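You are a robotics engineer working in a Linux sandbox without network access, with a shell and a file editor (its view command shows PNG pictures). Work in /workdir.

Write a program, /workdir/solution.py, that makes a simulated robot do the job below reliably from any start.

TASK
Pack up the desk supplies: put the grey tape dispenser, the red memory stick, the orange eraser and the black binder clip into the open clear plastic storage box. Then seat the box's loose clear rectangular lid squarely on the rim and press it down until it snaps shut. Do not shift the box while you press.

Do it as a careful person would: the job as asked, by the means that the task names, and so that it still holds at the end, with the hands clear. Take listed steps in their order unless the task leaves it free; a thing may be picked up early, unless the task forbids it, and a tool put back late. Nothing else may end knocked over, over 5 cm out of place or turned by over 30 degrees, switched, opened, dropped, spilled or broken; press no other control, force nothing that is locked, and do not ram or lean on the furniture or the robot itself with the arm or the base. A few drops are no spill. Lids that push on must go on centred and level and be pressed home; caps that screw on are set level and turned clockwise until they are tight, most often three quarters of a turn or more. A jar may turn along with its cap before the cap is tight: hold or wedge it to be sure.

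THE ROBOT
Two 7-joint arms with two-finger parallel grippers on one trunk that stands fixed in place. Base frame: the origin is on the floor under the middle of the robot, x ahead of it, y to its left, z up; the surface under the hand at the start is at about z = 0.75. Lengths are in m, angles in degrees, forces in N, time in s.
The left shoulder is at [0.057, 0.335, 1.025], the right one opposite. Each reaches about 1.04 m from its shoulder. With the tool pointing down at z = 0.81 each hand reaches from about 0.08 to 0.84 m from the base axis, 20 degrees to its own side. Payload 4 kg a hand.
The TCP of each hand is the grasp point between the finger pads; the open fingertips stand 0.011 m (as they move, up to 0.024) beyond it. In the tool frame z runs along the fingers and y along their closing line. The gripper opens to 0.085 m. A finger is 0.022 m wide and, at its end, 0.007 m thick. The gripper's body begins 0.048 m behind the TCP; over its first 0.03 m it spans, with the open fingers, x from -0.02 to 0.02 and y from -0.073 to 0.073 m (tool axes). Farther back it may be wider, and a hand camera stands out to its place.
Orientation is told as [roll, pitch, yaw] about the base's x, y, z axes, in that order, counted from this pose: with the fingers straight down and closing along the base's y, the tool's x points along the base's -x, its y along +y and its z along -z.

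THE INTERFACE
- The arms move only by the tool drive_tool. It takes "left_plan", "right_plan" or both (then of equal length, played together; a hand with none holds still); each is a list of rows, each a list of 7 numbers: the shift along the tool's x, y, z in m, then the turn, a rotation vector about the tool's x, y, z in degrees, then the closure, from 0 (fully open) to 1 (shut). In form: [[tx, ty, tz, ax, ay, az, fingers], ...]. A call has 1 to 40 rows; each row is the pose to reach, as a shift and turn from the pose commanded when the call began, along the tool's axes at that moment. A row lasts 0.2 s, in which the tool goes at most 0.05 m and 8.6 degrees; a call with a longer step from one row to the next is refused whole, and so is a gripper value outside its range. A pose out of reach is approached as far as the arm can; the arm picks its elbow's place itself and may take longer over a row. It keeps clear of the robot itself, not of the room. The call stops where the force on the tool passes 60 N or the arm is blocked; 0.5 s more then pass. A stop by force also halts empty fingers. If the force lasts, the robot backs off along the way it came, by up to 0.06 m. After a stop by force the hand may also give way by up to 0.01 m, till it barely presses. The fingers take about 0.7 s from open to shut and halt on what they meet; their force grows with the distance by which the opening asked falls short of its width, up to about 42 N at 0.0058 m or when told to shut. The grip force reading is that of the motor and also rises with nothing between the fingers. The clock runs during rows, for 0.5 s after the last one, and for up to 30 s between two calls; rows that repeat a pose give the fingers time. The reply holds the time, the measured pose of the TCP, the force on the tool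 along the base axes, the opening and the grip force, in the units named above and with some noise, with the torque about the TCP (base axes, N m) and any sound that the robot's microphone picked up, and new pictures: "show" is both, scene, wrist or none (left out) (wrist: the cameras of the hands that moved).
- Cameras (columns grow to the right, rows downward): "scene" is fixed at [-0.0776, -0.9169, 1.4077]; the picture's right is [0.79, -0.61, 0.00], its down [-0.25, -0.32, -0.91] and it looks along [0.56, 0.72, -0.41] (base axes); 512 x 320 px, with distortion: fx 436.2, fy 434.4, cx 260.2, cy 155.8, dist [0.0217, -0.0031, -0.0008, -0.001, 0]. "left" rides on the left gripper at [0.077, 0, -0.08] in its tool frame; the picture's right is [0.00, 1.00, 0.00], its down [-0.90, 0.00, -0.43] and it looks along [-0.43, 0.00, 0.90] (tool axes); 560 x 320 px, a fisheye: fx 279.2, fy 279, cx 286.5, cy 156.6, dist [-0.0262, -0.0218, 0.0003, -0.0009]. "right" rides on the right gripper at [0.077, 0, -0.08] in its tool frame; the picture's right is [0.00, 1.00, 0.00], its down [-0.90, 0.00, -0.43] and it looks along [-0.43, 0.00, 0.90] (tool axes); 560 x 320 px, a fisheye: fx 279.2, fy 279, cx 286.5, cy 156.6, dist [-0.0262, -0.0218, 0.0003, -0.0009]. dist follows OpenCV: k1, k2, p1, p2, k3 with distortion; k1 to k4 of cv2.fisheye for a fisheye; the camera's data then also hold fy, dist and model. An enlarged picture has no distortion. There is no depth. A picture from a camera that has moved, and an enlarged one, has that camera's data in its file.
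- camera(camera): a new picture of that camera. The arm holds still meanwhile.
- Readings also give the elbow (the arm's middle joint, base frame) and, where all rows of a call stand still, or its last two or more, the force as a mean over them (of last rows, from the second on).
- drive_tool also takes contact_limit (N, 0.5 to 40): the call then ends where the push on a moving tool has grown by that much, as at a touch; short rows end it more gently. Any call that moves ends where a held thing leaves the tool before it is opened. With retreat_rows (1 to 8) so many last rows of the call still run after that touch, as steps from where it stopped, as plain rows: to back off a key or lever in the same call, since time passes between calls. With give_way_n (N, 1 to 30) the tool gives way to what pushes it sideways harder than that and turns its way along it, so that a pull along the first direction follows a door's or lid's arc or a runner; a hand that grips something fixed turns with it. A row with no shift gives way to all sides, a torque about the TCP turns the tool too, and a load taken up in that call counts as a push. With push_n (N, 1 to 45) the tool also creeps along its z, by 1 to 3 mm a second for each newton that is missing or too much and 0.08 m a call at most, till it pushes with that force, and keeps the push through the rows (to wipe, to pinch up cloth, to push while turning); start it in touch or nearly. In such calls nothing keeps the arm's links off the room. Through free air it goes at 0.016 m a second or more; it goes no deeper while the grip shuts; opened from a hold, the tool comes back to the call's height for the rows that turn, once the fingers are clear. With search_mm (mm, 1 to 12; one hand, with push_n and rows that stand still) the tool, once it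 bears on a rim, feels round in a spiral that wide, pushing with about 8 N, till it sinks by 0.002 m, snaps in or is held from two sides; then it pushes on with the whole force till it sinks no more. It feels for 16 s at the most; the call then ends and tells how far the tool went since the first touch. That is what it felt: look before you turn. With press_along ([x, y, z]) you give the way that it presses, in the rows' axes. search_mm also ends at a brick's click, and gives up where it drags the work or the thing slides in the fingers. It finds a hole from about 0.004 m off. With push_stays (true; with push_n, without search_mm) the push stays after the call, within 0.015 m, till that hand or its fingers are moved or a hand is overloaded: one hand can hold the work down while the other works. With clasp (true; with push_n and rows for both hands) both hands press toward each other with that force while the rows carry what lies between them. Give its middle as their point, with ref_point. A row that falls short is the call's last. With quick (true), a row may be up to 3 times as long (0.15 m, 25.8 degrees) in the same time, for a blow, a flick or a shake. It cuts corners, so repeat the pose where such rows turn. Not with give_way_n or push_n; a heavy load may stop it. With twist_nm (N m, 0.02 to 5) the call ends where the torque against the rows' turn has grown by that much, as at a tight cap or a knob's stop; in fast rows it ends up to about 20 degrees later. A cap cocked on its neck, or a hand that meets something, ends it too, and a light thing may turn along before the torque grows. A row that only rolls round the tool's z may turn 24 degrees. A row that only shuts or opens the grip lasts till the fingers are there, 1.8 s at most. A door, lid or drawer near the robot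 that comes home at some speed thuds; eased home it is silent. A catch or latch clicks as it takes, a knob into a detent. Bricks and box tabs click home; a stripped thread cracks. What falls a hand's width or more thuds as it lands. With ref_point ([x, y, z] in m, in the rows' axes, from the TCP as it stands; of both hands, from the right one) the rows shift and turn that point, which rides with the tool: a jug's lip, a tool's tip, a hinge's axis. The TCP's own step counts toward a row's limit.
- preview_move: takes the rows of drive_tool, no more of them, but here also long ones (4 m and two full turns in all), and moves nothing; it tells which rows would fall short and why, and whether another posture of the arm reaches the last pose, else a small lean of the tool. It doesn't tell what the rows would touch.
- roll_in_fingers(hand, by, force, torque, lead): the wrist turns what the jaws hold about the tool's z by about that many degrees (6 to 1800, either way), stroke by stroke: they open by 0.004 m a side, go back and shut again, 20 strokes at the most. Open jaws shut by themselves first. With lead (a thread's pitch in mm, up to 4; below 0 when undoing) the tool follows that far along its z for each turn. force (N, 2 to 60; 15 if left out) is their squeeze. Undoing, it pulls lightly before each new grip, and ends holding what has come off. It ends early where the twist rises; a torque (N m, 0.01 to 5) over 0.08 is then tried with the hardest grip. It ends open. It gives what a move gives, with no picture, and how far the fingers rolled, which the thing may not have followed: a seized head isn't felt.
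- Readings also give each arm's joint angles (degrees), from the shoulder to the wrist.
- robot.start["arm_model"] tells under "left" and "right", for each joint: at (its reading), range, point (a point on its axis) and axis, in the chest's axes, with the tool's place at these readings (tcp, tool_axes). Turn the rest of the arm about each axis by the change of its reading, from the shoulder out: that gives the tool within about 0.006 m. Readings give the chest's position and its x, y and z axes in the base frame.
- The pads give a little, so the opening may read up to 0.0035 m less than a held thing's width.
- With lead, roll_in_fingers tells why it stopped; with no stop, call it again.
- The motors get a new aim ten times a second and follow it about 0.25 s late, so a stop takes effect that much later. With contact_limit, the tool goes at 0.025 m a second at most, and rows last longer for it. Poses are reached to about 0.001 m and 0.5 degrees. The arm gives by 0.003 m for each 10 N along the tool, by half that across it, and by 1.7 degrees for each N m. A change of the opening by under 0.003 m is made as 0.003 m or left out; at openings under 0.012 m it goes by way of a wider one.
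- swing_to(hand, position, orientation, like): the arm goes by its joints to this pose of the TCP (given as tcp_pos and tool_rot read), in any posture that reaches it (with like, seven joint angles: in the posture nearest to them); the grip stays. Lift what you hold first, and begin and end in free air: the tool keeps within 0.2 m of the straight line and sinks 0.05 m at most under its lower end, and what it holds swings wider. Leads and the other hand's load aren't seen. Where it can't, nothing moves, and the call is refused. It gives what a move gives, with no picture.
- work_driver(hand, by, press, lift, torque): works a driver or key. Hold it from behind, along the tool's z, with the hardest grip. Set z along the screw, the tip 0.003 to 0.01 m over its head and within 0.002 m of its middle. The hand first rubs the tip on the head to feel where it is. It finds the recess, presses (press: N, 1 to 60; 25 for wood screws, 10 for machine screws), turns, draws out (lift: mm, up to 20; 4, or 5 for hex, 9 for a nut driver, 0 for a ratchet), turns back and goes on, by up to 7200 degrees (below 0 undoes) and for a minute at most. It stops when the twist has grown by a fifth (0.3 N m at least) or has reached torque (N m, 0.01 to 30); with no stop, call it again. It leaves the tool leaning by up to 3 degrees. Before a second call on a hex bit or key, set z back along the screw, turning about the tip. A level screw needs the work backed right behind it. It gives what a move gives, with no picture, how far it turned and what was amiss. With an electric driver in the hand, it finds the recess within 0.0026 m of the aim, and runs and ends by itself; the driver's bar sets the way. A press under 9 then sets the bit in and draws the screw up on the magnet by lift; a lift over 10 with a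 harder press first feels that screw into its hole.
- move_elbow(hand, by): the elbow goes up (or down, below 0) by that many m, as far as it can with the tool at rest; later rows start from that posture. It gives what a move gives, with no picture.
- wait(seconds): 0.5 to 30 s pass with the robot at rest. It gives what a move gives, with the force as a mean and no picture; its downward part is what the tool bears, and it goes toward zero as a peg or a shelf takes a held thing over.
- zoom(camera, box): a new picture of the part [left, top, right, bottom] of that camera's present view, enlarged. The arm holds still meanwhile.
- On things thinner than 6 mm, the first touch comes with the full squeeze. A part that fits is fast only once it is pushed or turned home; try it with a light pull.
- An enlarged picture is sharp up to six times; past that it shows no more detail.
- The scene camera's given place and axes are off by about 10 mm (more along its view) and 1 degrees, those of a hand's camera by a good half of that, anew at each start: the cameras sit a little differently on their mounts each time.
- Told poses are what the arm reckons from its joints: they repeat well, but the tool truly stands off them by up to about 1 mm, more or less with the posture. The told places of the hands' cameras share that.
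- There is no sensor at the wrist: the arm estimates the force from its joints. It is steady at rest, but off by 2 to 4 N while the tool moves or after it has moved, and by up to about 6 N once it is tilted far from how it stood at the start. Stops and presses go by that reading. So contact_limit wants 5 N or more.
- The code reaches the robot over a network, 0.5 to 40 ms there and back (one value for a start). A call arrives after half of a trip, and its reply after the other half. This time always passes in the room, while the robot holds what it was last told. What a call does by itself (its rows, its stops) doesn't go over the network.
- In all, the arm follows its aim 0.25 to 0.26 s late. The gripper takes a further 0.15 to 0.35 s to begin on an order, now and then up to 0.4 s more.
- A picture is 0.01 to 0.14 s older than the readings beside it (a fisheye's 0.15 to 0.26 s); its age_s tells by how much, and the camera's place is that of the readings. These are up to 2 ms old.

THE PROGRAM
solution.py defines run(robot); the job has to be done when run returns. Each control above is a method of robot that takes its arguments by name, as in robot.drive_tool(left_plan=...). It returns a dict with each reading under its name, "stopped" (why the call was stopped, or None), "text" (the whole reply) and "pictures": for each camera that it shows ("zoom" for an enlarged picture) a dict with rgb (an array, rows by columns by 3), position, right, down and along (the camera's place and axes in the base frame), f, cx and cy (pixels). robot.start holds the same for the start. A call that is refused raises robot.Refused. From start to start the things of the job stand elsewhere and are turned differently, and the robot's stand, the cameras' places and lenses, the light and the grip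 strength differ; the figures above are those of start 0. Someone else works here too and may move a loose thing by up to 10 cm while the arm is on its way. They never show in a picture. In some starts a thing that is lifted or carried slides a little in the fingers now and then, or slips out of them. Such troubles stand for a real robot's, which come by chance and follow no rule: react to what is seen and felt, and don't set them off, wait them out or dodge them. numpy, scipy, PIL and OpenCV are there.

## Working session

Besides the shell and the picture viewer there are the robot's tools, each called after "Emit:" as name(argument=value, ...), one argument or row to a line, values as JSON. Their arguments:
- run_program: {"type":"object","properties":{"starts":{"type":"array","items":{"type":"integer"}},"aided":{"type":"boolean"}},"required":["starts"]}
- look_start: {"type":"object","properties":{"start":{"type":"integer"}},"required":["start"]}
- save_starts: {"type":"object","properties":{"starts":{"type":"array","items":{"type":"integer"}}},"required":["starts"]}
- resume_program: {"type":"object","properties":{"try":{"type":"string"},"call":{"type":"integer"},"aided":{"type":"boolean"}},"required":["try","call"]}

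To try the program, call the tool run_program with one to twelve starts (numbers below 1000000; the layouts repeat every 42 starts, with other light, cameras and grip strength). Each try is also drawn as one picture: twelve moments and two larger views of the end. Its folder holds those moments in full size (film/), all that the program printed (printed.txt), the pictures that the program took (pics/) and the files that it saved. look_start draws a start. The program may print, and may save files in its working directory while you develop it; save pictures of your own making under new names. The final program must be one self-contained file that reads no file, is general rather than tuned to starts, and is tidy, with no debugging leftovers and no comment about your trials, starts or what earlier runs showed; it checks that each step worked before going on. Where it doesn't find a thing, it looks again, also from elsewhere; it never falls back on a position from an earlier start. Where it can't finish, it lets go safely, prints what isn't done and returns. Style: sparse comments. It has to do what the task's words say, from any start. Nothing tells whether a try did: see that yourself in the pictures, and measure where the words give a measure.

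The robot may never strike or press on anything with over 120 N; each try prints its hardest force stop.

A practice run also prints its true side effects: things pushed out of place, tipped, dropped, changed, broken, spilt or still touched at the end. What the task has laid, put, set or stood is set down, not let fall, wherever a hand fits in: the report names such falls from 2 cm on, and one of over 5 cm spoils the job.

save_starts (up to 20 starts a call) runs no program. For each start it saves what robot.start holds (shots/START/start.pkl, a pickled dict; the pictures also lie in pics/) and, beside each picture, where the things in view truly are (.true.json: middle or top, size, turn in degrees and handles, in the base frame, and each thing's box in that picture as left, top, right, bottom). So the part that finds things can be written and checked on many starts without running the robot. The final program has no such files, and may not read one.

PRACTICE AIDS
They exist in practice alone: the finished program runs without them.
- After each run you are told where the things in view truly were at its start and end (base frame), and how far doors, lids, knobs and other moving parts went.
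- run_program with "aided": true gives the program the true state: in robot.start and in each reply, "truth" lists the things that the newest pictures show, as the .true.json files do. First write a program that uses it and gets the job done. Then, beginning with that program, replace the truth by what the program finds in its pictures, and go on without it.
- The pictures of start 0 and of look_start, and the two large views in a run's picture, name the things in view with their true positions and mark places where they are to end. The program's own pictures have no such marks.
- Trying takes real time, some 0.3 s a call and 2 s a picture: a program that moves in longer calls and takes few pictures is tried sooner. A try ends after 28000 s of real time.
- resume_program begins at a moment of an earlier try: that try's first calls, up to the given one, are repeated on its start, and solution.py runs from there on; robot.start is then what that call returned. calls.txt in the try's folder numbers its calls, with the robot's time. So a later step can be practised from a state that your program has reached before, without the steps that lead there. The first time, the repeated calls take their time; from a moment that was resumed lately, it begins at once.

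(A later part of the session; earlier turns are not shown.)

```bash
cd /workdir; python3 dev/summ.py | head -150; ls shots/0 shots/0/pics; cat shots/0/pics/*left.true.json | head -50; cat dev/summ.py dev/tile.py
```

```text
0 [0.4077, 0.2133, 1.1115] [0.3648, -0.0914, 1.1497] [0.0001, -0.0, 1.0249] [-0.0776 -0.9169  1.4077]
    binder clip [0.578, 0.447, 0.758] [0.032, 0.053, 0.017] -168.0 0 [0.75, 0.767] {}
    eraser [0.588, -0.011, 0.756] [0.062, 0.022, 0.012] 78.0 0 [0.75, 0.762] {}
    memory stick [0.518, 0.179, 0.755] [0.065, 0.019, 0.011] 144.0 0 [0.75, 0.761] {}
    storage box [0.768, -0.091, 0.801] [0.228, 0.154, 0.102] -104.0 0 [0.75, 0.852] {}
    tape dispenser [0.507, -0.267, 0.786] [0.15, 0.058, 0.072] 55.0 0 [0.75, 0.822] {}
1 [0.4359, 0.1467, 1.1444] [0.4152, -0.1982, 1.1224] [-0.0, -0.0002, 1.0246] [ 1.3981 -0.2401  1.3061]
    binder clip [0.732, 0.126, 0.758] [0.032, 0.053, 0.017] 146.0 0 [0.75, 0.767] {}
    eraser [0.727, -0.288, 0.756] [0.062, 0.022, 0.012] 173.0 0 [0.75, 0.762] {}
    memory stick [0.698, 0.229, 0.755] [0.065, 0.019, 0.011] -164.0 0 [0.75, 0.761] {}
    storage box [0.756, -0.127, 0.801] [0.228, 0.154, 0.102] 5.0 0 [0.75, 0.852] {}
    tape dispenser [0.558, -0.388, 0.786] [0.15, 0.058, 0.072] -157.0 0 [0.75, 0.822] {}
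2 [0.411, 0.2056, 1.1623] [0.331, -0.5503, 1.1571] [-0.0001, -0.0, 1.0248] [1.2857 0.5242 1.3305]
    binder clip [0.692, 0.224, 0.758] [0.032, 0.053, 0.017] -100.0 0 [0.75, 0.767] {}
    eraser [0.639, 0.012, 0.756] [0.062, 0.022, 0.012] 41.0 0 [0.75, 0.762] {}
    memory stick [0.61, 0.209, 0.755] [0.065, 0.019, 0.011] 132.0 0 [0.75, 0.761] {}
    storage box [0.839, -0.005, 0.801] [0.228, 0.154, 0.102] 53.0 0 [0.75, 0.852] {}
    tape dispenser [0.628, -0.258, 0.786] [0.15, 0.058, 0.072] 171.0 0 [0.75, 0.822] {}
3 [0.4342, 0.153, 1.0877] [0.4371, -0.1427, 1.0798] [0.0, -0.0001, 1.0248] [ 0.9693 -0.7547  1.0899]
    binder clip [0.516, 0.122, 0.758] [0.032, 0.053, 0.017] -150.0 0 [0.75, 0.767] {}
    eraser [0.72, -0.302, 0.756] [0.062, 0.022, 0.012] 84.0 0 [0.75, 0.762] {}
    memory stick [0.589, 0.339, 0.755] [0.065, 0.019, 0.011] -53.0 0 [0.75, 0.761] {}
    storage box [0.771, -0.091, 0.801] [0.228, 0.154, 0.102] 103.0 0 [0.75, 0.852] {}
    tape dispenser [0.573, -0.162, 0.786] [0.15, 0.058, 0.072] 123.0 0 [0.75, 0.822] {}
4 [0.4094, 0.209, 1.1257] [0.4343, -0.1519, 1.105] [0.0001, -0.0, 1.0249] [0.7333 0.7498 1.1264]
    binder clip [0.595, 0.231, 0.758] [0.032, 0.053, 0.017] 125.0 0 [0.75, 0.767] {}
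    eraser [0.556, -0.078, 0.756] [0.062, 0.022, 0.012] 114.0 0 [0.75, 0.762] {}
    memory stick [0.618, 0.122, 0.755] [0.065, 0.019, 0.011] 2.0 0 [0.75, 0.761] {}
    storage box [0.79, -0.05, 0.801] [0.228, 0.154, 0.102] 41.0 0 [0.75, 0.852] {}
    tape dispenser [0.686, -0.383, 0.786] [0.15, 0.058, 0.072] -35.0 0 [0.75, 0.822] {}
5 [0.415, 0.1983, 1.1286] [0.3226, -0.556, 1.102] [-0.0001, 0.0, 1.0248] [0.5171 0.8219 1.2294]
    binder clip [0.64, 0.13, 0.758] [0.032, 0.053, 0.017] -137.0 0 [0.75, 0.767] {}
    eraser [0.529, 0.002, 0.756] [0.062, 0.022, 0.012] 63.0 0 [0.75, 0.762] {}
    memory stick [0.576, 0.313, 0.755] [0.065, 0.019, 0.011] 50.0 0 [0.75, 0.761] {}
    storage box [0.721, -0.039, 0.801] [0.228, 0.154, 0.102] 148.0 0 [0.75, 0.852] {}
    tape dispenser [0.699, -0.257, 0.786] [0.15, 0.058, 0.072] 128.0 0 [0.75, 0.822] {}
6 [0.4067, 0.2145, 1.133] [0.4234, -0.1811, 1.0927] [0.0001, 0.0001, 1.0249] [ 1.0155 -0.7618  1.3445]
    binder clip [0.567, 0.488, 0.758] [0.032, 0.053, 0.017] 109.0 0 [0.75, 0.767] {}
    eraser [0.58, -0.21, 0.756] [0.062, 0.022, 0.012] 157.0 0 [0.75, 0.762] {}
    memory stick [0.511, 0.344, 0.755] [0.065, 0.019, 0.011] 20.0 0 [0.75, 0.761] {}
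    storage box [0.757, -0.032, 0.801] [0.228, 0.154, 0.102] 144.0 0 [0.75, 0.852] {}
    tape dispenser [0.64, -0.411, 0.786] [0.15, 0.058, 0.072] -169.0 0 [0.75, 0.822] {}
7 [0.3684, 0.0755, 1.1325] [0.4045, -0.2188, 1.1378] [-0.0001, 0.0001, 1.0248] [0.645  0.7522 1.2831]
    binder clip [0.712, 0.061, 0.758] [0.032, 0.053, 0.017] 2.0 0 [0.75, 0.767] {}
    eraser [0.7, -0.399, 0.756] [0.062, 0.022, 0.012] -84.0 0 [0.75, 0.762] {}
    memory stick [0.605, 0.283, 0.755] [0.065, 0.019, 0.011] -27.0 0 [0.75, 0.761] {}
    storage box [0.73, -0.109, 0.801] [0.228, 0.154, 0.102] -23.0 0 [0.75, 0.852] {}
    tape dispenser [0.569, -0.347, 0.786] [0.15, 0.058, 0.072] 122.0 0 [0.75, 0.822] {}
8 [0.4334, 0.1536, 1.0759] [0.3573, -0.1144, 1.1615] [0.0002, -0.0001, 1.0249] [ 0.1862 -0.7464  1.2859]
    binder clip [0.558, 0.179, 0.758] [0.032, 0.053, 0.017] -3.0 0 [0.75, 0.767] {}
    eraser [0.651, -0.04, 0.756] [0.062, 0.022, 0.012] -168.0 0 [0.75, 0.762] {}
    memory stick [0.539, 0.275, 0.755] [0.065, 0.019, 0.011] -128.0 0 [0.75, 0.761] {}
    storage box [0.833, -0.086, 0.801] [0.228, 0.154, 0.102] 86.0 0 [0.75, 0.852] {}
    tape dispenser [0.542, -0.356, 0.786] [0.15, 0.058, 0.072] -161.0 0 [0.75, 0.822] {}
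9 [0.4081, 0.2113, 1.1452] [0.4289, -0.1664, 1.1184] [0.0, 0.0002, 1.0248] [1.1748 0.5857 1.3237]
    binder clip [0.738, 0.314, 0.758] [0.032, 0.053, 0.017] -144.0 0 [0.75, 0.767] {}
    eraser [0.632, -0.113, 0.756] [0.062, 0.022, 0.012] 123.0 0 [0.75, 0.762] {}
    memory stick [0.594, 0.182, 0.755] [0.065, 0.019, 0.011] -155.0 0 [0.75, 0.761] {}
    storage box [0.83, -0.099, 0.801] [0.228, 0.154, 0.102] -156.0 0 [0.75, 0.852] {}
    tape dispenser [0.691, -0.446, 0.786] [0.15, 0.058, 0.072] 31.0 0 [0.75, 0.822] {}
10 [0.4364, 0.1451, 1.134] [0.4212, -0.1861, 1.1054] [0.0001, -0.0001, 1.0247] [ 0.8667 -0.8656  1.3385]
    binder clip [0.661, 0.361, 0.758] [0.032, 0.053, 0.017] 94.0 0 [0.75, 0.767] {}
    eraser [0.798, -0.257, 0.756] [0.062, 0.022, 0.012] 178.0 0 [0.75, 0.762] {}
    memory stick [0.581, 0.094, 0.755] [0.065, 0.019, 0.011] -101.0 0 [0.75, 0.761] {}
    storage box [0.82, -0.133, 0.801] [0.228, 0.154, 0.102] -2.0 0 [0.75, 0.852] {}
    tape dispenser [0.601, -0.413, 0.786] [0.15, 0.058, 0.072] -111.0 0 [0.75, 0.822] {}
11 [0.4073, 0.2131, 1.161] [0.3088, -0.5726, 1.0735] [-0.0001, 0.0, 1.0247] [0.7532 0.7926 1.3443]
    binder clip [0.695, 0.333, 0.758] [0.032, 0.053, 0.017] -138.0 0 [0.75, 0.767] {}
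    eraser [0.492, -0.152, 0.756] [0.062, 0.022, 0.012] -103.0 0 [0.75, 0.762] {}
    memory stick [0.533, 0.178, 0.755] [0.065, 0.019, 0.011] -106.0 0 [0.75, 0.761] {}
    storage box [0.793, -0.102, 0.801] [0.228, 0.154, 0.102] -165.0 0 [0.75, 0.852] {}
    tape dispenser [0.698, -0.345, 0.786] [0.15, 0.058, 0.072] 20.0 0 [0.75, 0.822] {}
12 [0.432, 0.1587, 1.0663] [0.4348, -0.1497, 1.0726] [0.0, -0.0, 1.0248] [ 0.8182 -0.7785  1.1659]
    binder clip [0.678, 0.326, 0.758] [0.032, 0.053, 0.017] 48.0 0 [0.75, 0.767] {}
    eraser [0.643, -0.227, 0.756] [0.062, 0.022, 0.012] -172.0 0 [0.75, 0.762] {}
    memory stick [0.548, 0.213, 0.755] [0.065, 0.019, 0.011] -144.0 0 [0.75, 0.761] {}
    storage box [0.761, -0.063, 0.801] [0.228, 0.154, 0.102] 27.0 0 [0.75, 0.852] {}
    tape dispenser [0.492, -0.242, 0.786] [0.15, 0.058, 0.072] 48.0 0 [0.75, 0.822] {}
13 [0.4096, 0.2103, 1.0918] [0.4364, -0.1448, 1.0945] [0.0001, 0.0001, 1.0247] [ 0.6872 -0.7301  1.29  ]
    binder clip [0.653, 0.177, 0.758] [0.032, 0.053, 0.017] 107.0 0 [0.75, 0.767] {}
    eraser [0.594, 0.037, 0.756] [0.062, 0.022, 0.012] -16.0 0 [0.75, 0.762] {}
    memory stick [0.702, 0.354, 0.755] [0.065, 0.019, 0.011] 108.0 0 [0.75, 0.761] {}
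    storage box [0.748, -0.036, 0.801] [0.228, 0.154, 0.102] 93.0 0 [0.75, 0.852] {}
    tape dispenser [0.497, -0.207, 0.786] [0.15, 0.058, 0.072] -74.0 0 [0.75, 0.822] {}
14 [0.3564, 0.1206, 1.1465] [0.4515, -0.3022, 1.0845] [-0.0001, -0.0, 1.0249] [0.989  0.5271 1.3109]
    binder clip [0.53, 0.159, 0.758] [0.032, 0.053, 0.017] -105.0 0 [0.75, 0.767] {}
    eraser [0.572, -0.223, 0.756] [0.062, 0.022, 0.012] 113.0 0 [0.75, 0.762] {}
    memory stick [0.698, 0.136, 0.755] [0.065, 0.019, 0.011] -120.0 0 [0.75, 0.761] {}
    storage box [0.768, -0.08, 0.801] [0.228, 0.154, 0.102] -2.0 0 [0.75, 0.852] {}
    tape dispenser [0.543, -0.511, 0.786] [0.15, 0.058, 0.072] -40.0 0 [0.75, 0.822] {}
15 [0.4214, 0.1842, 1.1442] [0.4185, -0.1898, 1.1563] [-0.0001, 0.0002, 1.0247] [ 0.6985 -0.9954  1.1626]
    binder clip [0.648, 0.378, 0.758] [0.032, 0.053, 0.017] 2.0 0 [0.75, 0.767] {}
    eraser [0.61, -0.23, 0.756] [0.062, 0.022, 0.012] -55.0 0 [0.75, 0.762] {}
    memory stick [0.599, 0.226, 0.755] [0.065, 0.019, 0.011] 178.0 0 [0.75, 0.761] {}
    storage box [0.84, -0.139, 0.801] [0.228, 0.154, 0.102] -112.0 0 [0.75, 0.852] {}
    tape dispenser [0.602, -0.472, 0.786] [0.15, 0.058, 0.072] 145.0 0 [0.75, 0.822] {}
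16 [0.3677, 0.0832, 1.1449] [0.4099, -0.2104, 1.1579] [0.0002, 0.0001, 1.0248] [-0.0333 -0.7526  1.1001]
    binder clip [0.594, 0.033, 0.758] [0.032, 0.053, 0.017] 153.0 0 [0.75, 0.767] {}
    eraser [0.518, -0.226, 0.756] [0.062, 0.022, 0.012] -102.0 0 [0.75, 0.762] {}
    memory stick [0.676, 0.222, 0.755] [0.065, 0.019, 0.011] 164.0 0 [0.75, 0.761] {}
    storage box [0.653, -0.137, 0.801] [0.228, 0.154, 0.102] 87.0 0 [0.75, 0.852] {}
    tape dispenser [0.688, -0.396, 0.786] [0.15, 0.058, 0.072] 109.0 0 [0.75, 0.822] {}
17 [0.4046, 0.2182, 1.1638] [0.4246, -0.1757, 1.1557] [0.0001, 0.0002, 1.0246] [ 1.2237 -0.4532  1.2926]
    binder clip [0.634, 0.378, 0.758] [0.032, 0.053, 0.017] 15.0 0 [0.75, 0.767] {}
    eraser [0.571, -0.185, 0.756] [0.062, 0.022, 0.012] -148.0 0 [0.75, 0.762] {}
    memory stick [0.607, 0.205, 0.755] [0.065, 0.019, 0.011] 14.0 0 [0.75, 0.761] {}
    storage box [0.573, 0.017, 0.801] [0.228, 0.154, 0.102] -9.0 0 [0.75, 0.852] {}
    tape dispenser [0.498, -0.324, 0.786] [0.15, 0.058, 0.072] -38.0 0 [0.75, 0.822] {}
18 [0.4324, 0.1563, 1.1155] [0.4109, -0.207, 1.1474] [-0.0001, -0.0, 1.0248] [ 0.1051 -0.7939  1.3001]
    binder clip [0.532, 0.165, 0.758] [0.032, 0.053, 0.017] 6.0 0 [0.75, 0.767] {}
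    eraser [0.514, -0.119, 0.756] [0.062, 0.022, 0.012] -62.0 0 [0.75, 0.762] {}
    memory stick [0.557, 0.28, 0.755] [0.065, 0.019, 0.011] 128.0 0 [0.75, 0.761] {}
    storage box [0.738, -0.055, 0.801] [0.228, 0.154, 0.102] 155.0 0 [0.75, 0.852] {}
    tape dispenser [0.517, -0.436, 0.786] [0.15, 0.058, 0.072] 131.0 0 [0.75, 0.822] {}
19 [0.4063, 0.2167, 1.1394] [0.4405, -0.132, 1.0875] [0.0001, -0.0, 1.0248] [ 0.923  -0.8084  1.3233]
    binder clip [0.559, 0.436, 0.758] [0.032, 0.053, 0.017] -44.0 0 [0.75, 0.767] {}
    eraser [0.505, -0.062, 0.756] [0.062, 0.022, 0.012] 41.0 0 [0.75, 0.762] {}
    memory stick [0.559, 0.313, 0.755] [0.065, 0.019, 0.011] -133.0 0 [0.75, 0.761] {}
    storage box [0.801, -0.068, 0.801] [0.228, 0.154, 0.102] 130.0 0 [0.75, 0.852] {}
    tape dispenser [0.701, -0.395, 0.786] [0.15, 0.058, 0.072] 19.0 0 [0.75, 0.822] {}
20 [0.3958, 0.2345, 1.1184] [0.4451, -0.1151, 1.0794] [-0.0003, -0.0, 1.0249] [ 1.4316 -0.02    1.1298]
    binder clip [0.575, 0.313, 0.758] [0.032, 0.053, 0.017] -72.0 0 [0.75, 0.767] {}
    eraser [0.564, -0.133, 0.756] [0.062, 0.022, 0.012] -128.0 0 [0.75, 0.762] {}
    memory stick [0.517, 0.24, 0.755] [0.065, 0.019, 0.011] -85.0 0 [0.75, 0.761] {}
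    storage box [0.752, 0.008, 0.801] [0.228, 0.154, 0.102] 2.0 0 [0.75, 0.852] {}
    tape dispenser [0.557, -0.336, 0.786] [0.15, 0.058, 0.072] -30.0 0 [0.75, 0.822] {}
21 [0.3501, 0.1364, 1.1643] [0.4194, -0.1874, 1.1259] [0.0, -0.0003, 1.0249] [1.449  0.1586 1.1459]
    binder clip [0.522, 0.379, 0.758] [0.032, 0.053, 0.017] -127.0 0 [0.75, 0.767] {}
    eraser [0.558, -0.221, 0.756] [0.062, 0.022, 0.012] -102.0 0 [0.75, 0.762] {}
    memory stick [0.603, 0.085, 0.755] [0.065, 0.019, 0.011] -19.0 0 [0.75, 0.761] {}
    storage box [0.588, -0.091, 0.801] [0.228, 0.154, 0.102] -3.0 0 [0.75, 0.852] {}
    tape dispenser [0.633, -0.425, 0.786] [0.15, 0.058, 0.072] -9.0 0 [0.75, 0.822] {}
22 [0.4276, 0.1683, 1.0877] [0.418, -0.1917, 1.1203] [0.0, 0.0001, 1.0249] [ 0.0183 -0.6582  1.2256]
    binder clip [0.672, 0.202, 0.758] [0.032, 0.053, 0.017] -102.0 0 [0.75, 0.767] {}
    eraser [0.758, -0.228, 0.756] [0.062, 0.022, 0.012] -150.0 0 [0.75, 0.762] {}
    memory stick [0.549, 0.062, 0.755] [0.065, 0.019, 0.011] 32.0 0 [0.75, 0.761] {}
    storage box [0.785, -0.089, 0.801] [0.228, 0.154, 0.102] -174.0 0 [0.75, 0.852] {}
    tape dispenser [0.515, -0.36, 0.786] [0.15, 0.058, 0.072] 70.0 0 [0.75, 0.822] {}
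23 [0.4365, 0.1453, 1.1171] [0.4117, -0.2047, 1.1501] [-0.0, -0.0001, 1.0246] [ 0.0806 -0.7743  1.295 ]
    binder clip [0.618, 0.177, 0.758] [0.032, 0.053, 0.017] 125.0 0 [0.75, 0.767] {}
    eraser [0.525, -0.244, 0.756] [0.062, 0.022, 0.012] -65.0 0 [0.75, 0.762] {}
    memory stick [0.554, 0.32, 0.755] [0.065, 0.019, 0.011] 101.0 0 [0.75, 0.761] {}
    storage box [0.671, -0.053, 0.801] [0.228, 0.154, 0.102] 69.0 0 [0.75, 0.852] {}
    tape dispenser [0.664, -0.442, 0.786] [0.15, 0.058, 0.072] -179.0 0 [0.75, 0.822] {}
24 [0.3998, 0.227, 1.144] [0.4347, -0.1485, 1.1251] [0.0, 0.0001, 1.0249] [ 1.1027 -0.5895  1.2868]
    binder clip [0.554, 0.419, 0.758] [0.032, 0.053, 0.017] 15.0 0 [0.75, 0.767] {}
    eraser [0.538, -0.018, 0.756] [0.062, 0.022, 0.012] 88.0 0 [0.75, 0.762] {}
    memory stick [0.697, 0.226, 0.755] [0.065, 0.019, 0.011] 77.0 0 [0.75, 0.761] {}
    storage box [0.775, -0.09, 0.801] [0.228, 0.154, 0.102] 172.0 0 [0.75, 0.852] {}
    tape dispenser [0.657, -0.293, 0.786] [0.15, 0.058, 0.072] -168.0 0 [0.75, 0.822] {}
shots/0:
pics
start.pkl

shots/0/pics:
000_left.json
000_left.png
000_left.true.json
000_right.json
000_right.png
000_right.true.json
000_scene.json
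000_scene.png
000_scene.true.json
{"time_s": 0.0, "things": [{"name": "tape dispenser", "centre": [0.507, -0.267, 0.786], "size": [0.15, 0.058, 0.072], "yaw": 55.0, "tilt": 0, "foot_top_z": [0.75, 0.822], "box": [39, 112, 98, 175]}, {"name": "storage box", "centre": [0.768, -0.091, 0.801], "size": [0.228, 0.154, 0.102], "yaw": -104.0, "tilt": 0, "foot_top_z": [0.75, 0.852], "box": [94, 208, 209, 307]}, {"name": "memory stick", "centre": [0.518, 0.179, 0.755], "size": [0.065, 0.019, 0.011], "yaw": 144.0, "tilt": 0, "foot_top_z": [0.75, 0.761], "box": [253, 130, 282, 164]}, {"name": "eraser", "centre": [0.588, -0.011, 0.756], "size": [0.062, 0.022, 0.012], "yaw": 78.0, "tilt": 0, "foot_top_z": [0.75, 0.762], "box": [157, 171, 188, 189]}, {"name": "binder clip", "centre": [0.578, 0.447, 0.758], "size": [0.032, 0.053, 0.017], "yaw": -168.0, "tilt": 0, "foot_top_z": [0.75, 0.767], "box": [396, 167, 422, 187]}]}import json,glob,pickle
for s in range(30):
    T={}
    for f in glob.glob(f'shots/{s}/pics/*.true.json'):
        for t in json.load(open(f))['things']: T[t['name']]=t
    d=pickle.load(open(f'shots/{s}/start.pkl','rb'))
    print(s,d['left_tcp_pos'],d['right_tcp_pos'],d['chest position'],d['pictures']['scene']['position'])
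    for k in sorted(T):
        t=T[k]; print('   ',k,t['centre'],t['size'],t['yaw'],t['tilt'],t['foot_top_z'],{a:b for a,b in t.items() if a not in('name','centre','size','yaw','tilt','foot_top_z','box')})
import sys,cv2,numpy as np
def tile(fs,cols,out,w=560,h=None):
    ims=[]
    for f in fs:
        im=cv2.imread(f) if isinstance(f,str) else f
        hh=h or 320
        s=min(w/im.shape[1],hh/im.shape[0]); im=cv2.resize(im,None,fx=s,fy=s,interpolation=cv2.INTER_CUBIC if s>=1 else cv2.INTER_AREA)
        c=np.zeros((hh,w,3),np.uint8); c[:im.shape[0],:im.shape[1]]=im[:hh,:w]
        if isinstance(f,str): cv2.putText(c,f.split('/')[-1][:-4],(3,15),0,.5,(0,255,255),1)
        ims.append(c)
    while len(ims)%cols: ims.append(np.zeros_like(ims[0]))
    cv2.imwrite(out,np.vstack([np.hstack(ims[i:i+cols]) for i in range(0,len(ims),cols)]))
if __name__=='__main__':
    tile(sys.argv[5:],int(sys.argv[2]),sys.argv[1],int(sys.argv[3]),int(sys.argv[4]))
```

View /workdir/start0/pics/000_scene.png

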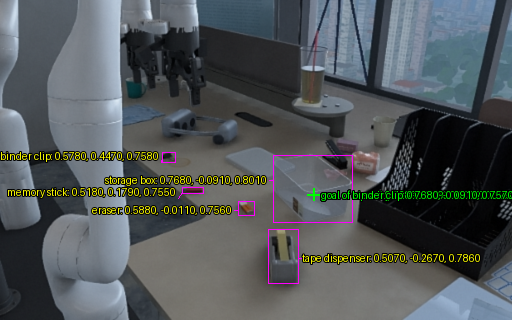

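```bash
mkdir -p /workdir/src && cd /workdir && cat > src/a_geom.py <<'EOF'
"""Packs four desk supplies into the storage box and snaps its lid shut."""
import cv2
import numpy as np
from scipy import ndimage
from scipy.optimize import least_squares
from scipy.spatial.transform import Rotation

DESK = 0.750
UP = np.array([0.0, 0.0, 1.0])
DOWN_POSE = np.diag([-1.0, 1.0, -1.0])
HANDS = ("left", "right")
SHOULDER = {"left": np.array([0.057, 0.335, 1.025]), "right": np.array([0.057, -0.335, 1.025])}
UPPER_ARM, FOREARM, HAND_LENGTH = 0.421, 0.314, 0.310
CAMERA_AT = np.array([0.077, 0.0, -0.08])
CAMERA_PITCH = 25.5


# ---------------------------------------------------------------- geometry

def wrap(angle, period=360):
    return (angle + period / 2) % period - period / 2


def turn(vector):
    return Rotation.from_rotvec(vector, degrees=True).as_matrix()


def turn_z(angle):
    return turn(np.multiply.outer(angle, UP))


def heading(angle):
    a = np.radians(angle)
    return np.stack([np.cos(a), np.sin(a), np.zeros_like(a)], -1)


def bearing(vector):
    return np.degrees(np.arctan2(vector[..., 1], vector[..., 0]))


def point(xy, z):
    return np.array([xy[0], xy[1], z])


def leaning(lean, toward):
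    """The turn that swings downward fingers by `lean` toward the bearing `toward`."""
    return turn(-np.asarray(lean)[..., None] * heading(np.asarray(toward) + 90.0))


def attitude(facing, lean=0.0, toward=0.0):
    """Tool axes with the camera on the side `facing` and the fingers leaning."""
    return leaning(lean, toward) @ turn_z(np.asarray(facing) + 180.0) @ DOWN_POSE


def from_rpy(rpy):
    return Rotation.from_euler("xyz", rpy, degrees=True).as_matrix() @ DOWN_POSE


def to_rpy(axes):
    return Rotation.from_matrix(axes @ DOWN_POSE).as_euler("xyz", degrees=True)


def tilt_and_facing(hand, place, axes):
    """Splits tool axes into a tilt vector and a facing unwrapped about the arm's bearing."""
    normal = np.cross(-UP, axes[:, 2])
    sine = np.linalg.norm(normal)
    tilt = normal / max(sine, 1e-9) * np.degrees(np.arctan2(sine, -axes[2, 2]))
    arm = bearing(place - HAND_LENGTH * axes[:, 2] - SHOULDER[hand])
    return tilt, arm + wrap(bearing(turn(-tilt) @ axes[:, 0]) - arm)


def reach_margin(hand, place, axes, stretch=0.715):
    """How comfortably (m, below 0: not at all) the arm takes these poses with its elbow up."""
    fingers = axes[..., 2]
    wrist = place - HAND_LENGTH * fingers - SHOULDER[hand]
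    span = np.linalg.norm(wrist, axis=-1)
    along = wrist / span[..., None]
    rise = UP - along * along[..., 2:]
    rise /= np.linalg.norm(rise, axis=-1, keepdims=True)
    cosine = np.clip((UPPER_ARM ** 2 + span ** 2 - FOREARM ** 2) / (2 * UPPER_ARM * span), -1, 1)[..., None]
    forearm = wrist - UPPER_ARM * (cosine * along + np.sqrt(1 - cosine ** 2) * rise)
    forearm /= np.linalg.norm(forearm, axis=-1, keepdims=True)

    def angle(a, b):
        size = np.linalg.norm(a, axis=-1) * np.linalg.norm(b, axis=-1) + 1e-9
        return np.degrees(np.arccos(np.clip((a * b).sum(-1) / size, -1, 1)))

    hinge = np.cross(forearm, fingers)
    bend = angle(forearm, fingers)
    twist = angle(hinge, np.cross(UP, along))
    roll = angle(hinge, -axes[..., 1])
    slack = np.minimum.reduce([bend - 15, 108 - bend, 100 - twist, 145 - roll])
    return np.minimum.reduce([stretch - span, span - 0.33, slack * 0.002])

EOF
cat > src/b_motion.py <<'EOF'

# ---------------------------------------------------------------- arms

class Arms:
    """Cartesian moves in the base frame on top of the robot's relative rows."""

    def __init__(self, robot):
        self.robot = robot
        self.reply = robot.start
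        self.closure = {hand: 0.0 for hand in HANDS}
        self.aim = {hand: self.pose(hand) for hand in HANDS}

    def pose(self, hand):
        return np.array(self.reply[hand + "_tcp_pos"]), from_rpy(self.reply[hand + "_tool_rot"])

    def width(self, hand):
        return self.reply[hand + "_width"]

    def force(self, hand):
        return np.array(self.reply[hand + "_ft_force"])

    def path(self, hand, place, axes, step=0.045, spin=8.0, rows=None):
        start, start_axes = self.aim[hand]
        tilt0, facing0 = tilt_and_facing(hand, start, start_axes)
        tilt1, facing1 = tilt_and_facing(hand, place, axes)
        sweep = np.hypot(np.linalg.norm(tilt1 - tilt0), facing1 - facing0) * 1.1
        rows = rows or int(max(np.linalg.norm(place - start) / step, sweep / spin)) + 1
        return [(start + (place - start) * t, turn(tilt0 + (tilt1 - tilt0) * t) @ attitude(facing0 + (facing1 - facing0) * t))
                for t in np.arange(1, rows + 1) / rows]

    def rows(self, hand, poses):
        start, start_axes = self.aim[hand]
        return [[*map(float, start_axes.T @ (place - start)),
                 *map(float, Rotation.from_matrix(start_axes.T @ axes).as_rotvec(degrees=True)),
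                 float(self.closure[hand])] for place, axes in poses]

    def play(self, paths, **options):
        """Plays the paths together; False if the robot stopped or fell short."""
        count = len(next(iter(paths.values())))
        size = 40 if count <= 40 else 20
        for first in range(0, count, size):
            parts = {hand: poses[first:first + size] for hand, poses in paths.items()}
            plans = {hand + "_plan": self.rows(hand, poses) for hand, poses in parts.items()}
            self.reply = self.robot.drive_tool(**plans, **options)
            halted = bool(self.reply["stopped"]) or "out of reach" in self.reply["text"]
            for hand, poses in parts.items():
                self.aim[hand] = self.pose(hand) if halted or "push_n" in options else poses[-1]
            if halted:
                return False
        return True

    def move(self, hand, place, axes=None, step=0.045, spin=8.0, rest=0, **options):
        poses = self.path(hand, np.asarray(place, float), self.aim[hand][1] if axes is None else axes, step, spin)
        return self.play({hand: poses + poses[-1:] * rest}, **options)

    def move_both(self, poses, step=0.045, spin=8.0, rest=0, **options):
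        rows = max(len(self.path(hand, *pose, step, spin)) for hand, pose in poses.items())
        paths = {hand: self.path(hand, *pose, rows=rows) for hand, pose in poses.items()}
        return self.play({hand: path + path[-1:] * rest for hand, path in paths.items()}, **options)

    def swing(self, hand, place, axes, like=None):
        like = like or self.reply[hand + "_joint angles"]
        self.reply = self.robot.swing_to(hand=hand, position=[float(v) for v in place],
                                         orientation=[float(v) for v in to_rpy(axes)], like=list(like))
        self.aim[hand] = self.pose(hand) if self.reply["stopped"] else (np.asarray(place, float), axes)


def viewpoint(hand, target, distance, facing=None, tilt=0.0, toward=None):
    """The tool pose whose camera looks at the target as steeply as the arm allows."""
    arm = float(bearing(target - SHOULDER[hand]))
    facing = arm if facing is None else facing
    for extra in range(0, 60, 3):
        swing = leaning(extra, arm) @ leaning(tilt, arm if toward is None else toward)
        axes = swing @ attitude(facing, CAMERA_PITCH, facing)
        place = target + distance * (swing @ UP) - axes @ CAMERA_AT
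        if reach_margin(hand, place, axes, 0.70) > 0:
            break
    return place, axes

EOF
cat > dev/exp_survey.py <<'EOF'

import pickle
def run(robot):
    a=Arms(robot); out=[]
    T={'left':np.array([0.68,0.25,DESK]),'right':np.array([0.66,-0.24,DESK])}
    for h in HANDS:
        p,R=viewpoint(h,T[h],0.44,0)
        print(h,p,a.reply[h+'_joint angles'])
        try:
            a.swing(h,p,R,[10 if h=='left' else -10,20,0,70,0,60,0])
        except robot.Refused as e: print('REF',e)
        print(a.reply['t'],a.reply[h+'_joint angles'],a.reply[h+'_tcp_pos'],a.reply[h+'_tool_rot'],a.reply['stopped'])
    def shot(h,tag):
        r=robot.camera(camera=h)
        out.append(dict(hand=h,tag=tag,pic=r['pictures'][h],truth=r.get('truth'),pose=a.pose(h),aim=a.aim[h]))
    for h in HANDS: shot(h,0)
    print(robot.preview_move(left_plan=[[0,0,0.1,0,0,0,0],[0,0,0.8,0,0,0,0],[0,0,0,0,0,170,0]]))
    V=[(0.0,0,0.33,75,0,None),(0.0,0,0.33,-75,0,None),(0.08,0,0.36,0,25,0),(0.0,0,0.30,0,0,0)]
    for k,(dx,dy,d,f,t,tw) in enumerate(V):
        P={h:viewpoint(h,T[h]+[dx,dy,0],d,f*(1 if h=='left' else -1),t,tw) for h in HANDS}
        for h in HANDS:
            ok=a.move(h,*P[h],rest=2)
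            print(k,h,ok,a.reply[h+'_joint angles'],np.round(a.pose(h)[0]-P[h][0],4),np.round(P[h][0],3),reach_margin(h,*P[h]))
            shot(h,k+1)
    a.move('left',*viewpoint('left',T['left']+[-0.1,0.1,0],0.44,0))
    a.move('right',*viewpoint('right',np.array([0.76,-0.07,0.8]),0.33),rest=2); shot('right',5)
    a.move('right',*viewpoint('right',T['right']+[-0.1,-0.1,0],0.44,0))
    a.move('left',*viewpoint('left',np.array([0.85,0.22,0.75]),0.30),rest=2); shot('left',5)
    pickle.dump(out,open('survey.pkl','wb'))
EOF
cat src/a_geom.py src/b_motion.py dev/exp_survey.py > solution.py
python3 -c "
from solution import *
for h in HANDS:
  for f in (0,75,-75):
    p,R=viewpoint(h,np.array([0.68,0.25 if h=='left' else -0.24,0.75]),0.33,f); print(h,f,p.round(3),to_rpy(R).round(1),reach_margin(h,p,R),(R@[-0.431,0,0.9025]).round(2))
"
```

```text
left 0 [0.645 0.25  0.975] [  0.   25.5 180. ] 0.043830376711957685 [-0.  0. -1.]
left 75 [0.671 0.216 0.975] [   0.    25.5 -105. ] 0.043859837129929274 [-0. -0. -1.]
left -75 [0.671 0.284 0.975] [  0.   25.5 105. ] 0.07002562010380103 [-0.  0. -1.]
right 0 [ 0.645 -0.24   0.975] [  0.   25.5 180. ] 0.044438208195476676 [-0.  0. -1.]
right 75 [ 0.671 -0.274  0.975] [   0.    25.5 -105. ] 0.07116757429639327 [-0. -0. -1.]
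right -75 [ 0.671 -0.206  0.975] [  0.   25.5 105. ] 0.04062661139972035 [-0.  0. -1.]
```

Emit:
run_program(
  starts=[0,10],
  aided=true,
)

```text
start 0: the program ran to its end; ended at 56 s after 27 calls; force stops 0; side effects: none; picture: runs/019_start0/film.png
truly, at the start (base frame, m): tape dispenser middle [0.507, -0.267, 0.786], turned 55.0 degrees; storage box middle [0.768, -0.091, 0.801], turned -104.0 degrees; memory stick middle [0.518, 0.179, 0.755], turned 144.0 degrees; eraser middle [0.588, -0.011, 0.756], turned 78.0 degrees; binder clip middle [0.578, 0.447, 0.758], turned -168.0 degrees
truly, at the end (base frame, m): tape dispenser middle [0.507, -0.267, 0.786], turned 55.0 degrees; storage box middle [0.768, -0.091, 0.801], turned -104.0 degrees; memory stick middle [0.518, 0.179, 0.755], turned 144.0 degrees; eraser middle [0.588, -0.011, 0.756], turned 78.0 degrees; binder clip middle [0.578, 0.447, 0.758], turned -168.0 degrees; box lid middle [0.82, 0.22, 0.755], turned -90.0 degrees; stapler arm middle [1.041, 0.058, 0.795], turned to -22.0 degrees (shut -22.0, open 0.0); torn wrapper middle [0.966, -0.015, 0.757], its own corners [[0.928, -0.04, 0.751], [0.995, -0.04, 0.767], [1.004, 0.01, 0.753], [0.935, 0.013, 0.77]], 89% lying open; stapler middle [1.042, 0.06, 0.763], turned -104.0 degrees; metal spacer middle [1.174, 0.252, 0.896], turned -90.0 degrees; paper serviette middle [1.161, 0.33, 0.892], its own corners [[1.087, 0.34, 0.892], [1.151, 0.257, 0.892], [1.234, 0.321, 0.892], [1.17, 0.404, 0.892]], 100% lying open; tall plastic cup middle [1.179, 0.334, 1.001], turned -90.0 degrees; clip box lid middle [1.161, 0.107, 0.789], turned to -0.0 degrees (shut 0.0, open 150.0); paper clip box middle [1.162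, 0.108, 0.769], turned -62.0 degrees; drinking straw middle [1.193, 0.346, 1.034], turned -52.0 degrees; display headset middle [0.795, 0.584, 0.792], turned -60.0 degrees
truly, parts that move: stapler arm turns from -22 (shut) to 0 (open) degrees: -22 at the start, -22 to -22 on the way, -22 at the end; clear report folder cover flap turns from 0 (shut) to 180 (open) degrees: -0 at the start, -0 to -0 on the way, -0 at the end; clip box lid turns from 0 (shut) to 150 (open) degrees: -0 at the start, -0 to -0 on the way, -0 at the end
] [0.645, 0.2497, 1.085] [-0.2, 25.5, 179.7] None
right [ 0.62494182 -0.24        1.08464382] [37.2, 10.1, -0.8, 76.3, 0.1, 93.7, 141.9]
17.2 [7.3, 18.6, -6.2, 82.6, 9.3, 54.3, -16.3] [0.6245, -0.2397, 1.0845] [0.2, 25.5, -179.7] None
{'stopped': None, 'text': 'left hand would fall short: row 2, 3 (row 2: joint 4 at its end (1 is at the shoulder); short by 0.209 m and 0.0 degrees; another posture of the arm reaches the last pose)', 'left hand would fall short': 'row 2, 3 (row 2: joint 4 at its end (1 is at the shoulder); short by 0.209 m and 0.0 degrees; another posture of the arm reaches the last pose)', 'truth': [{'name': 'tape dispenser', 'centre': [0.507, -0.267, 0.786], 'size': [0.15, 0.058, 0.072], 'yaw': 55.0, 'tilt': 0, 'foot_top_z': [0.75, 0.822]}, {'name': 'storage box', 'centre': [0.768, -0.091, 0.801], 'size': [0.228, 0.154, 0.102], 'yaw': -104.0, 'tilt': 0, 'foot_top_z': [0.75, 0.852]}, {'name': 'memory stick', 'centre': [0.518, 0.179, 0.755], 'size': [0.065, 0.019, 0.011], 'yaw': 144.0, 'tilt': 0, 'foot_top_z': [0.75, 0.761]}, {'name': 'eraser', 'centre': [0.588, -0.011, 0.756], 'size': [0.062, 0.022, 0.012], 'yaw': 78.0, 'tilt': 0, 'foot_top_z': [0.75, 0.762]}, {'name': 'binder clip', 'centre': [0.578, 0.447, 0.758], 'size':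 [0.032, 0.053, 0.017], 'yaw': -168.0, 'tilt': 0, 'foot_top_z': [0.75, 0.767]}, {'name': 'box lid', 'centre': [0.82, 0.22, 0.755], 'size': [0.236, 0.162, 0.01], 'yaw': -90.0, 'tilt': 0, 'foot_top_z': [0.75, 0.76]}], 'pictures': {}}
0 left True [34.1, 49.5, 29.1, 52.1, 3.9, 81.6, -89.7] [-0.0001 -0.     -0.0003] [0.671 0.216 0.975] 0.043859837129929274
0 right True [31.5, 46.4, 17.1, 55.8, 13.2, 81.4, -96.5] [-0.0001  0.0004 -0.0002] [ 0.651 -0.206  0.975] 0.046999492030644095
1 left True [-20.0, 44.2, -25.4, 63.3, -7.7, 69.6, 79.4] [ 0.0003 -0.0002  0.0004] [0.671 0.284 0.975] 0.07002562010380103
1 right True [-27.1, 44.7, -40.5, 68.9, 3.0, 66.0, 71.7] [ 0.0002 -0.0002 -0.0001] [ 0.651 -0.274  0.975] 0.07554520905154652
2 left False [-42.6, 97.1, -66.2, 144.9, 2.8, -93.2, 97.5] [0.0649 0.0073 0.0856] [0.503 0.264 0.752] -0.0806046972382411
2 right False [-28.7, 58.2, -42.3, 144.9, -4.8, -73.1, 58.9] [ 0.0787 -0.0081  0.1049] [ 0.483 -0.256  0.752] -0.07852686835561969
3 left True [-31.1, 59.6, -87.0, 94.1, -97.3, -73.7, 114.9] [-0.0001  0.     -0.0008] [0.645 0.25  0.945] 0.034169243286252905
3 right True [-18.0, 33.7, -45.7, 98.0, -129.8, -41.7, 128.3] [ 0.0001 -0.0004 -0.001 ] [ 0.625 -0.24   0.945] 0.03172051922629782

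start 10: the program ran to its end; ended at 56 s after 27 calls; force stops 0; side effects: none; picture: runs/019_start10/film.png
truly, at the start (base frame, m): tape dispenser middle [0.601, -0.413, 0.786], turned -111.0 degrees; storage box middle [0.82, -0.133, 0.801], turned -2.0 degrees; memory stick middle [0.581, 0.094, 0.755], turned -101.0 degrees; eraser middle [0.798, -0.257, 0.756], turned 178.0 degrees; binder clip middle [0.661, 0.361, 0.758], turned 94.0 degrees
truly, at the end (base frame, m): tape dispenser middle [0.601, -0.413, 0.786], turned -111.0 degrees; storage box middle [0.82, -0.133, 0.801], turned -2.0 degrees; memory stick middle [0.581, 0.094, 0.755], turned -101.0 degrees; eraser middle [0.798, -0.257, 0.756], turned 178.0 degrees; binder clip middle [0.661, 0.361, 0.758], turned 94.0 degrees; box lid middle [0.87, 0.22, 0.755], turned -90.0 degrees; stapler arm middle [1.091, 0.058, 0.795], turned to -22.0 degrees (shut -22.0, open 0.0); torn wrapper middle [1.016, -0.015, 0.757], its own corners [[0.978, -0.04, 0.751], [1.045, -0.04, 0.767], [1.054, 0.01, 0.753], [0.985, 0.013, 0.77]], 89% lying open; stapler middle [1.092, 0.06, 0.763], turned -104.0 degrees; display headset middle [0.845, 0.584, 0.792], turned -60.0 degrees; paper serviette middle [1.211, 0.33, 0.892], its own corners [[1.137, 0.339, 0.892], [1.201, 0.257, 0.892], [1.284, 0.321, 0.892], [1.22, 0.404, 0.892]], 100% lying open; metal spacer middle [1.224, 0.252, 0.896], turned -90.0 degrees; tall plastic cup middle [1.229, 0.334, 1.001], turned -90.0 degrees; clip box lid middle [1.211, 0.107, 0.789], turned to -0.0 degrees (shut 0.0, open 150.0); tissue pack middle [1.122, -0.052, 0.783]; paper clip box middle [1.212, 0.108, 0.769], turned -62.0 degrees
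truly, parts that move: clear report folder cover flap turns from 0 (shut) to 180 (open) degrees: -0 at the start, -0 to -0 on the way, -0 at the end; stapler arm turns from -22 (shut) to 0 (open) degrees: -22 at the start, -22 to -22 on the way, -22 at the end; clip box lid turns from 0 (shut) to 150 (open) degrees: -0 at the start, -0 to -0 on the way, -0 at the end
[0.6447, 0.2501, 1.0846] [0.1, 25.4, 179.9] None
right [ 0.62494182 -0.24        1.08464382] [-20.2, 17.9, -57.9, 82.8, 15.1, 87.5, 142.9]
17.1 [5.5, 18.6, -8.6, 82.7, 10.3, 54.2, -17.3] [0.6245, -0.24, 1.0851] [-0.1, 25.7, 180.0] None
{'stopped': None, 'text': 'left hand would fall short: row 2, 3 (row 2: joint 4 at its end (1 is at the shoulder); short by 0.209 m and 0.0 degrees; another posture of the arm reaches the last pose)', 'left hand would fall short': 'row 2, 3 (row 2: joint 4 at its end (1 is at the shoulder); short by 0.209 m and 0.0 degrees; another posture of the arm reaches the last pose)', 'truth': [{'name': 'tape dispenser', 'centre': [0.601, -0.413, 0.786], 'size': [0.15, 0.058, 0.072], 'yaw': -111.0, 'tilt': 0, 'foot_top_z': [0.75, 0.822]}, {'name': 'storage box', 'centre': [0.82, -0.133, 0.801], 'size': [0.228, 0.154, 0.102], 'yaw': -2.0, 'tilt': 0, 'foot_top_z': [0.75, 0.852]}, {'name': 'memory stick', 'centre': [0.581, 0.094, 0.755], 'size': [0.065, 0.019, 0.011], 'yaw': -101.0, 'tilt': 0, 'foot_top_z': [0.75, 0.761]}, {'name': 'eraser', 'centre': [0.798, -0.257, 0.756], 'size': [0.062, 0.022, 0.012], 'yaw': 178.0, 'tilt': 0, 'foot_top_z': [0.75, 0.762]}, {'name': 'binder clip', 'centre': [0.661, 0.361, 0.758], 'size': [0.032, 0.053, 0.017], 'yaw': 94.0, 'tilt': 0, 'foot_top_z': [0.75, 0.767]}, {'name': 'box lid', 'centre': [0.87, 0.22, 0.755], 'size': [0.236, 0.162, 0.01], 'yaw': -90.0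, 'tilt': 0, 'foot_top_z': [0.75, 0.76]}], 'pictures': {}}
0 left True [34.1, 49.9, 29.6, 51.3, 3.4, 82.3, -89.5] [ 0.0001 -0.0003 -0.0001] [0.671 0.216 0.975] 0.043859837129929274
0 right True [30.6, 46.4, 15.0, 55.5, 14.6, 81.8, -97.2] [ 0.0004  0.     -0.0002] [ 0.651 -0.206  0.975] 0.046999492030644095
1 left True [-20.7, 44.4, -26.8, 63.5, -6.8, 69.4, 79.0] [-0.0001 -0.0004  0.0006] [0.671 0.284 0.975] 0.07002562010380103
1 right True [-27.2, 44.7, -40.8, 68.9, 3.5, 66.0, 71.2] [-0.      0.0001  0.0002] [ 0.651 -0.274  0.975] 0.07554520905154652
2 left False [-42.5, 97.2, -66.3, 145.1, 2.8, -93.8, 97.6] [0.0635 0.0079 0.0857] [0.503 0.264 0.752] -0.0806046972382411
2 right False [-28.5, 58.4, -42.6, 145.0, -5.5, -73.5, 59.1] [ 0.0782 -0.0084  0.1051] [ 0.483 -0.256  0.752] -0.07852686835561969
3 left True [-31.0, 62.9, -91.1, 94.1, -93.9, -78.0, 114.2] [ 0.0007 -0.0001 -0.0009] [0.645 0.25  0.945] 0.034169243286252905
3 right True [-18.2, 33.5, -45.6, 98.3, -129.8, -40.8, 128.4] [ 0.0005  0.0005 -0.0009] [ 0.625 -0.24   0.945] 0.03172051922629782
```

```bash
cd /workdir; ls runs/019_start10/ runs/019_start10/pics | head -40; python3 dev/tile.py viz/a.png 3 560 320 $(ls runs/019_start10/pics/*.png | grep -v 000_)
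```

```text
runs/019_start10/:
calls.txt
film
film.png
pics
printed.txt
solution.py
survey.pkl

runs/019_start10/pics:
000_left.json
000_left.png
000_right.json
000_right.png
000_scene.json
000_scene.png
005_left.json
005_left.png
006_right.json
006_right.png
009_left.json
009_left.png
012_right.json
012_right.png
015_left.json
015_left.png
018_right.json
018_right.png
020_left.json
020_left.png
023_right.json
023_right.png
025_left.json
025_left.png
028_right.json
028_right.png
031_right.json
031_right.png
035_left.json
035_left.png
```

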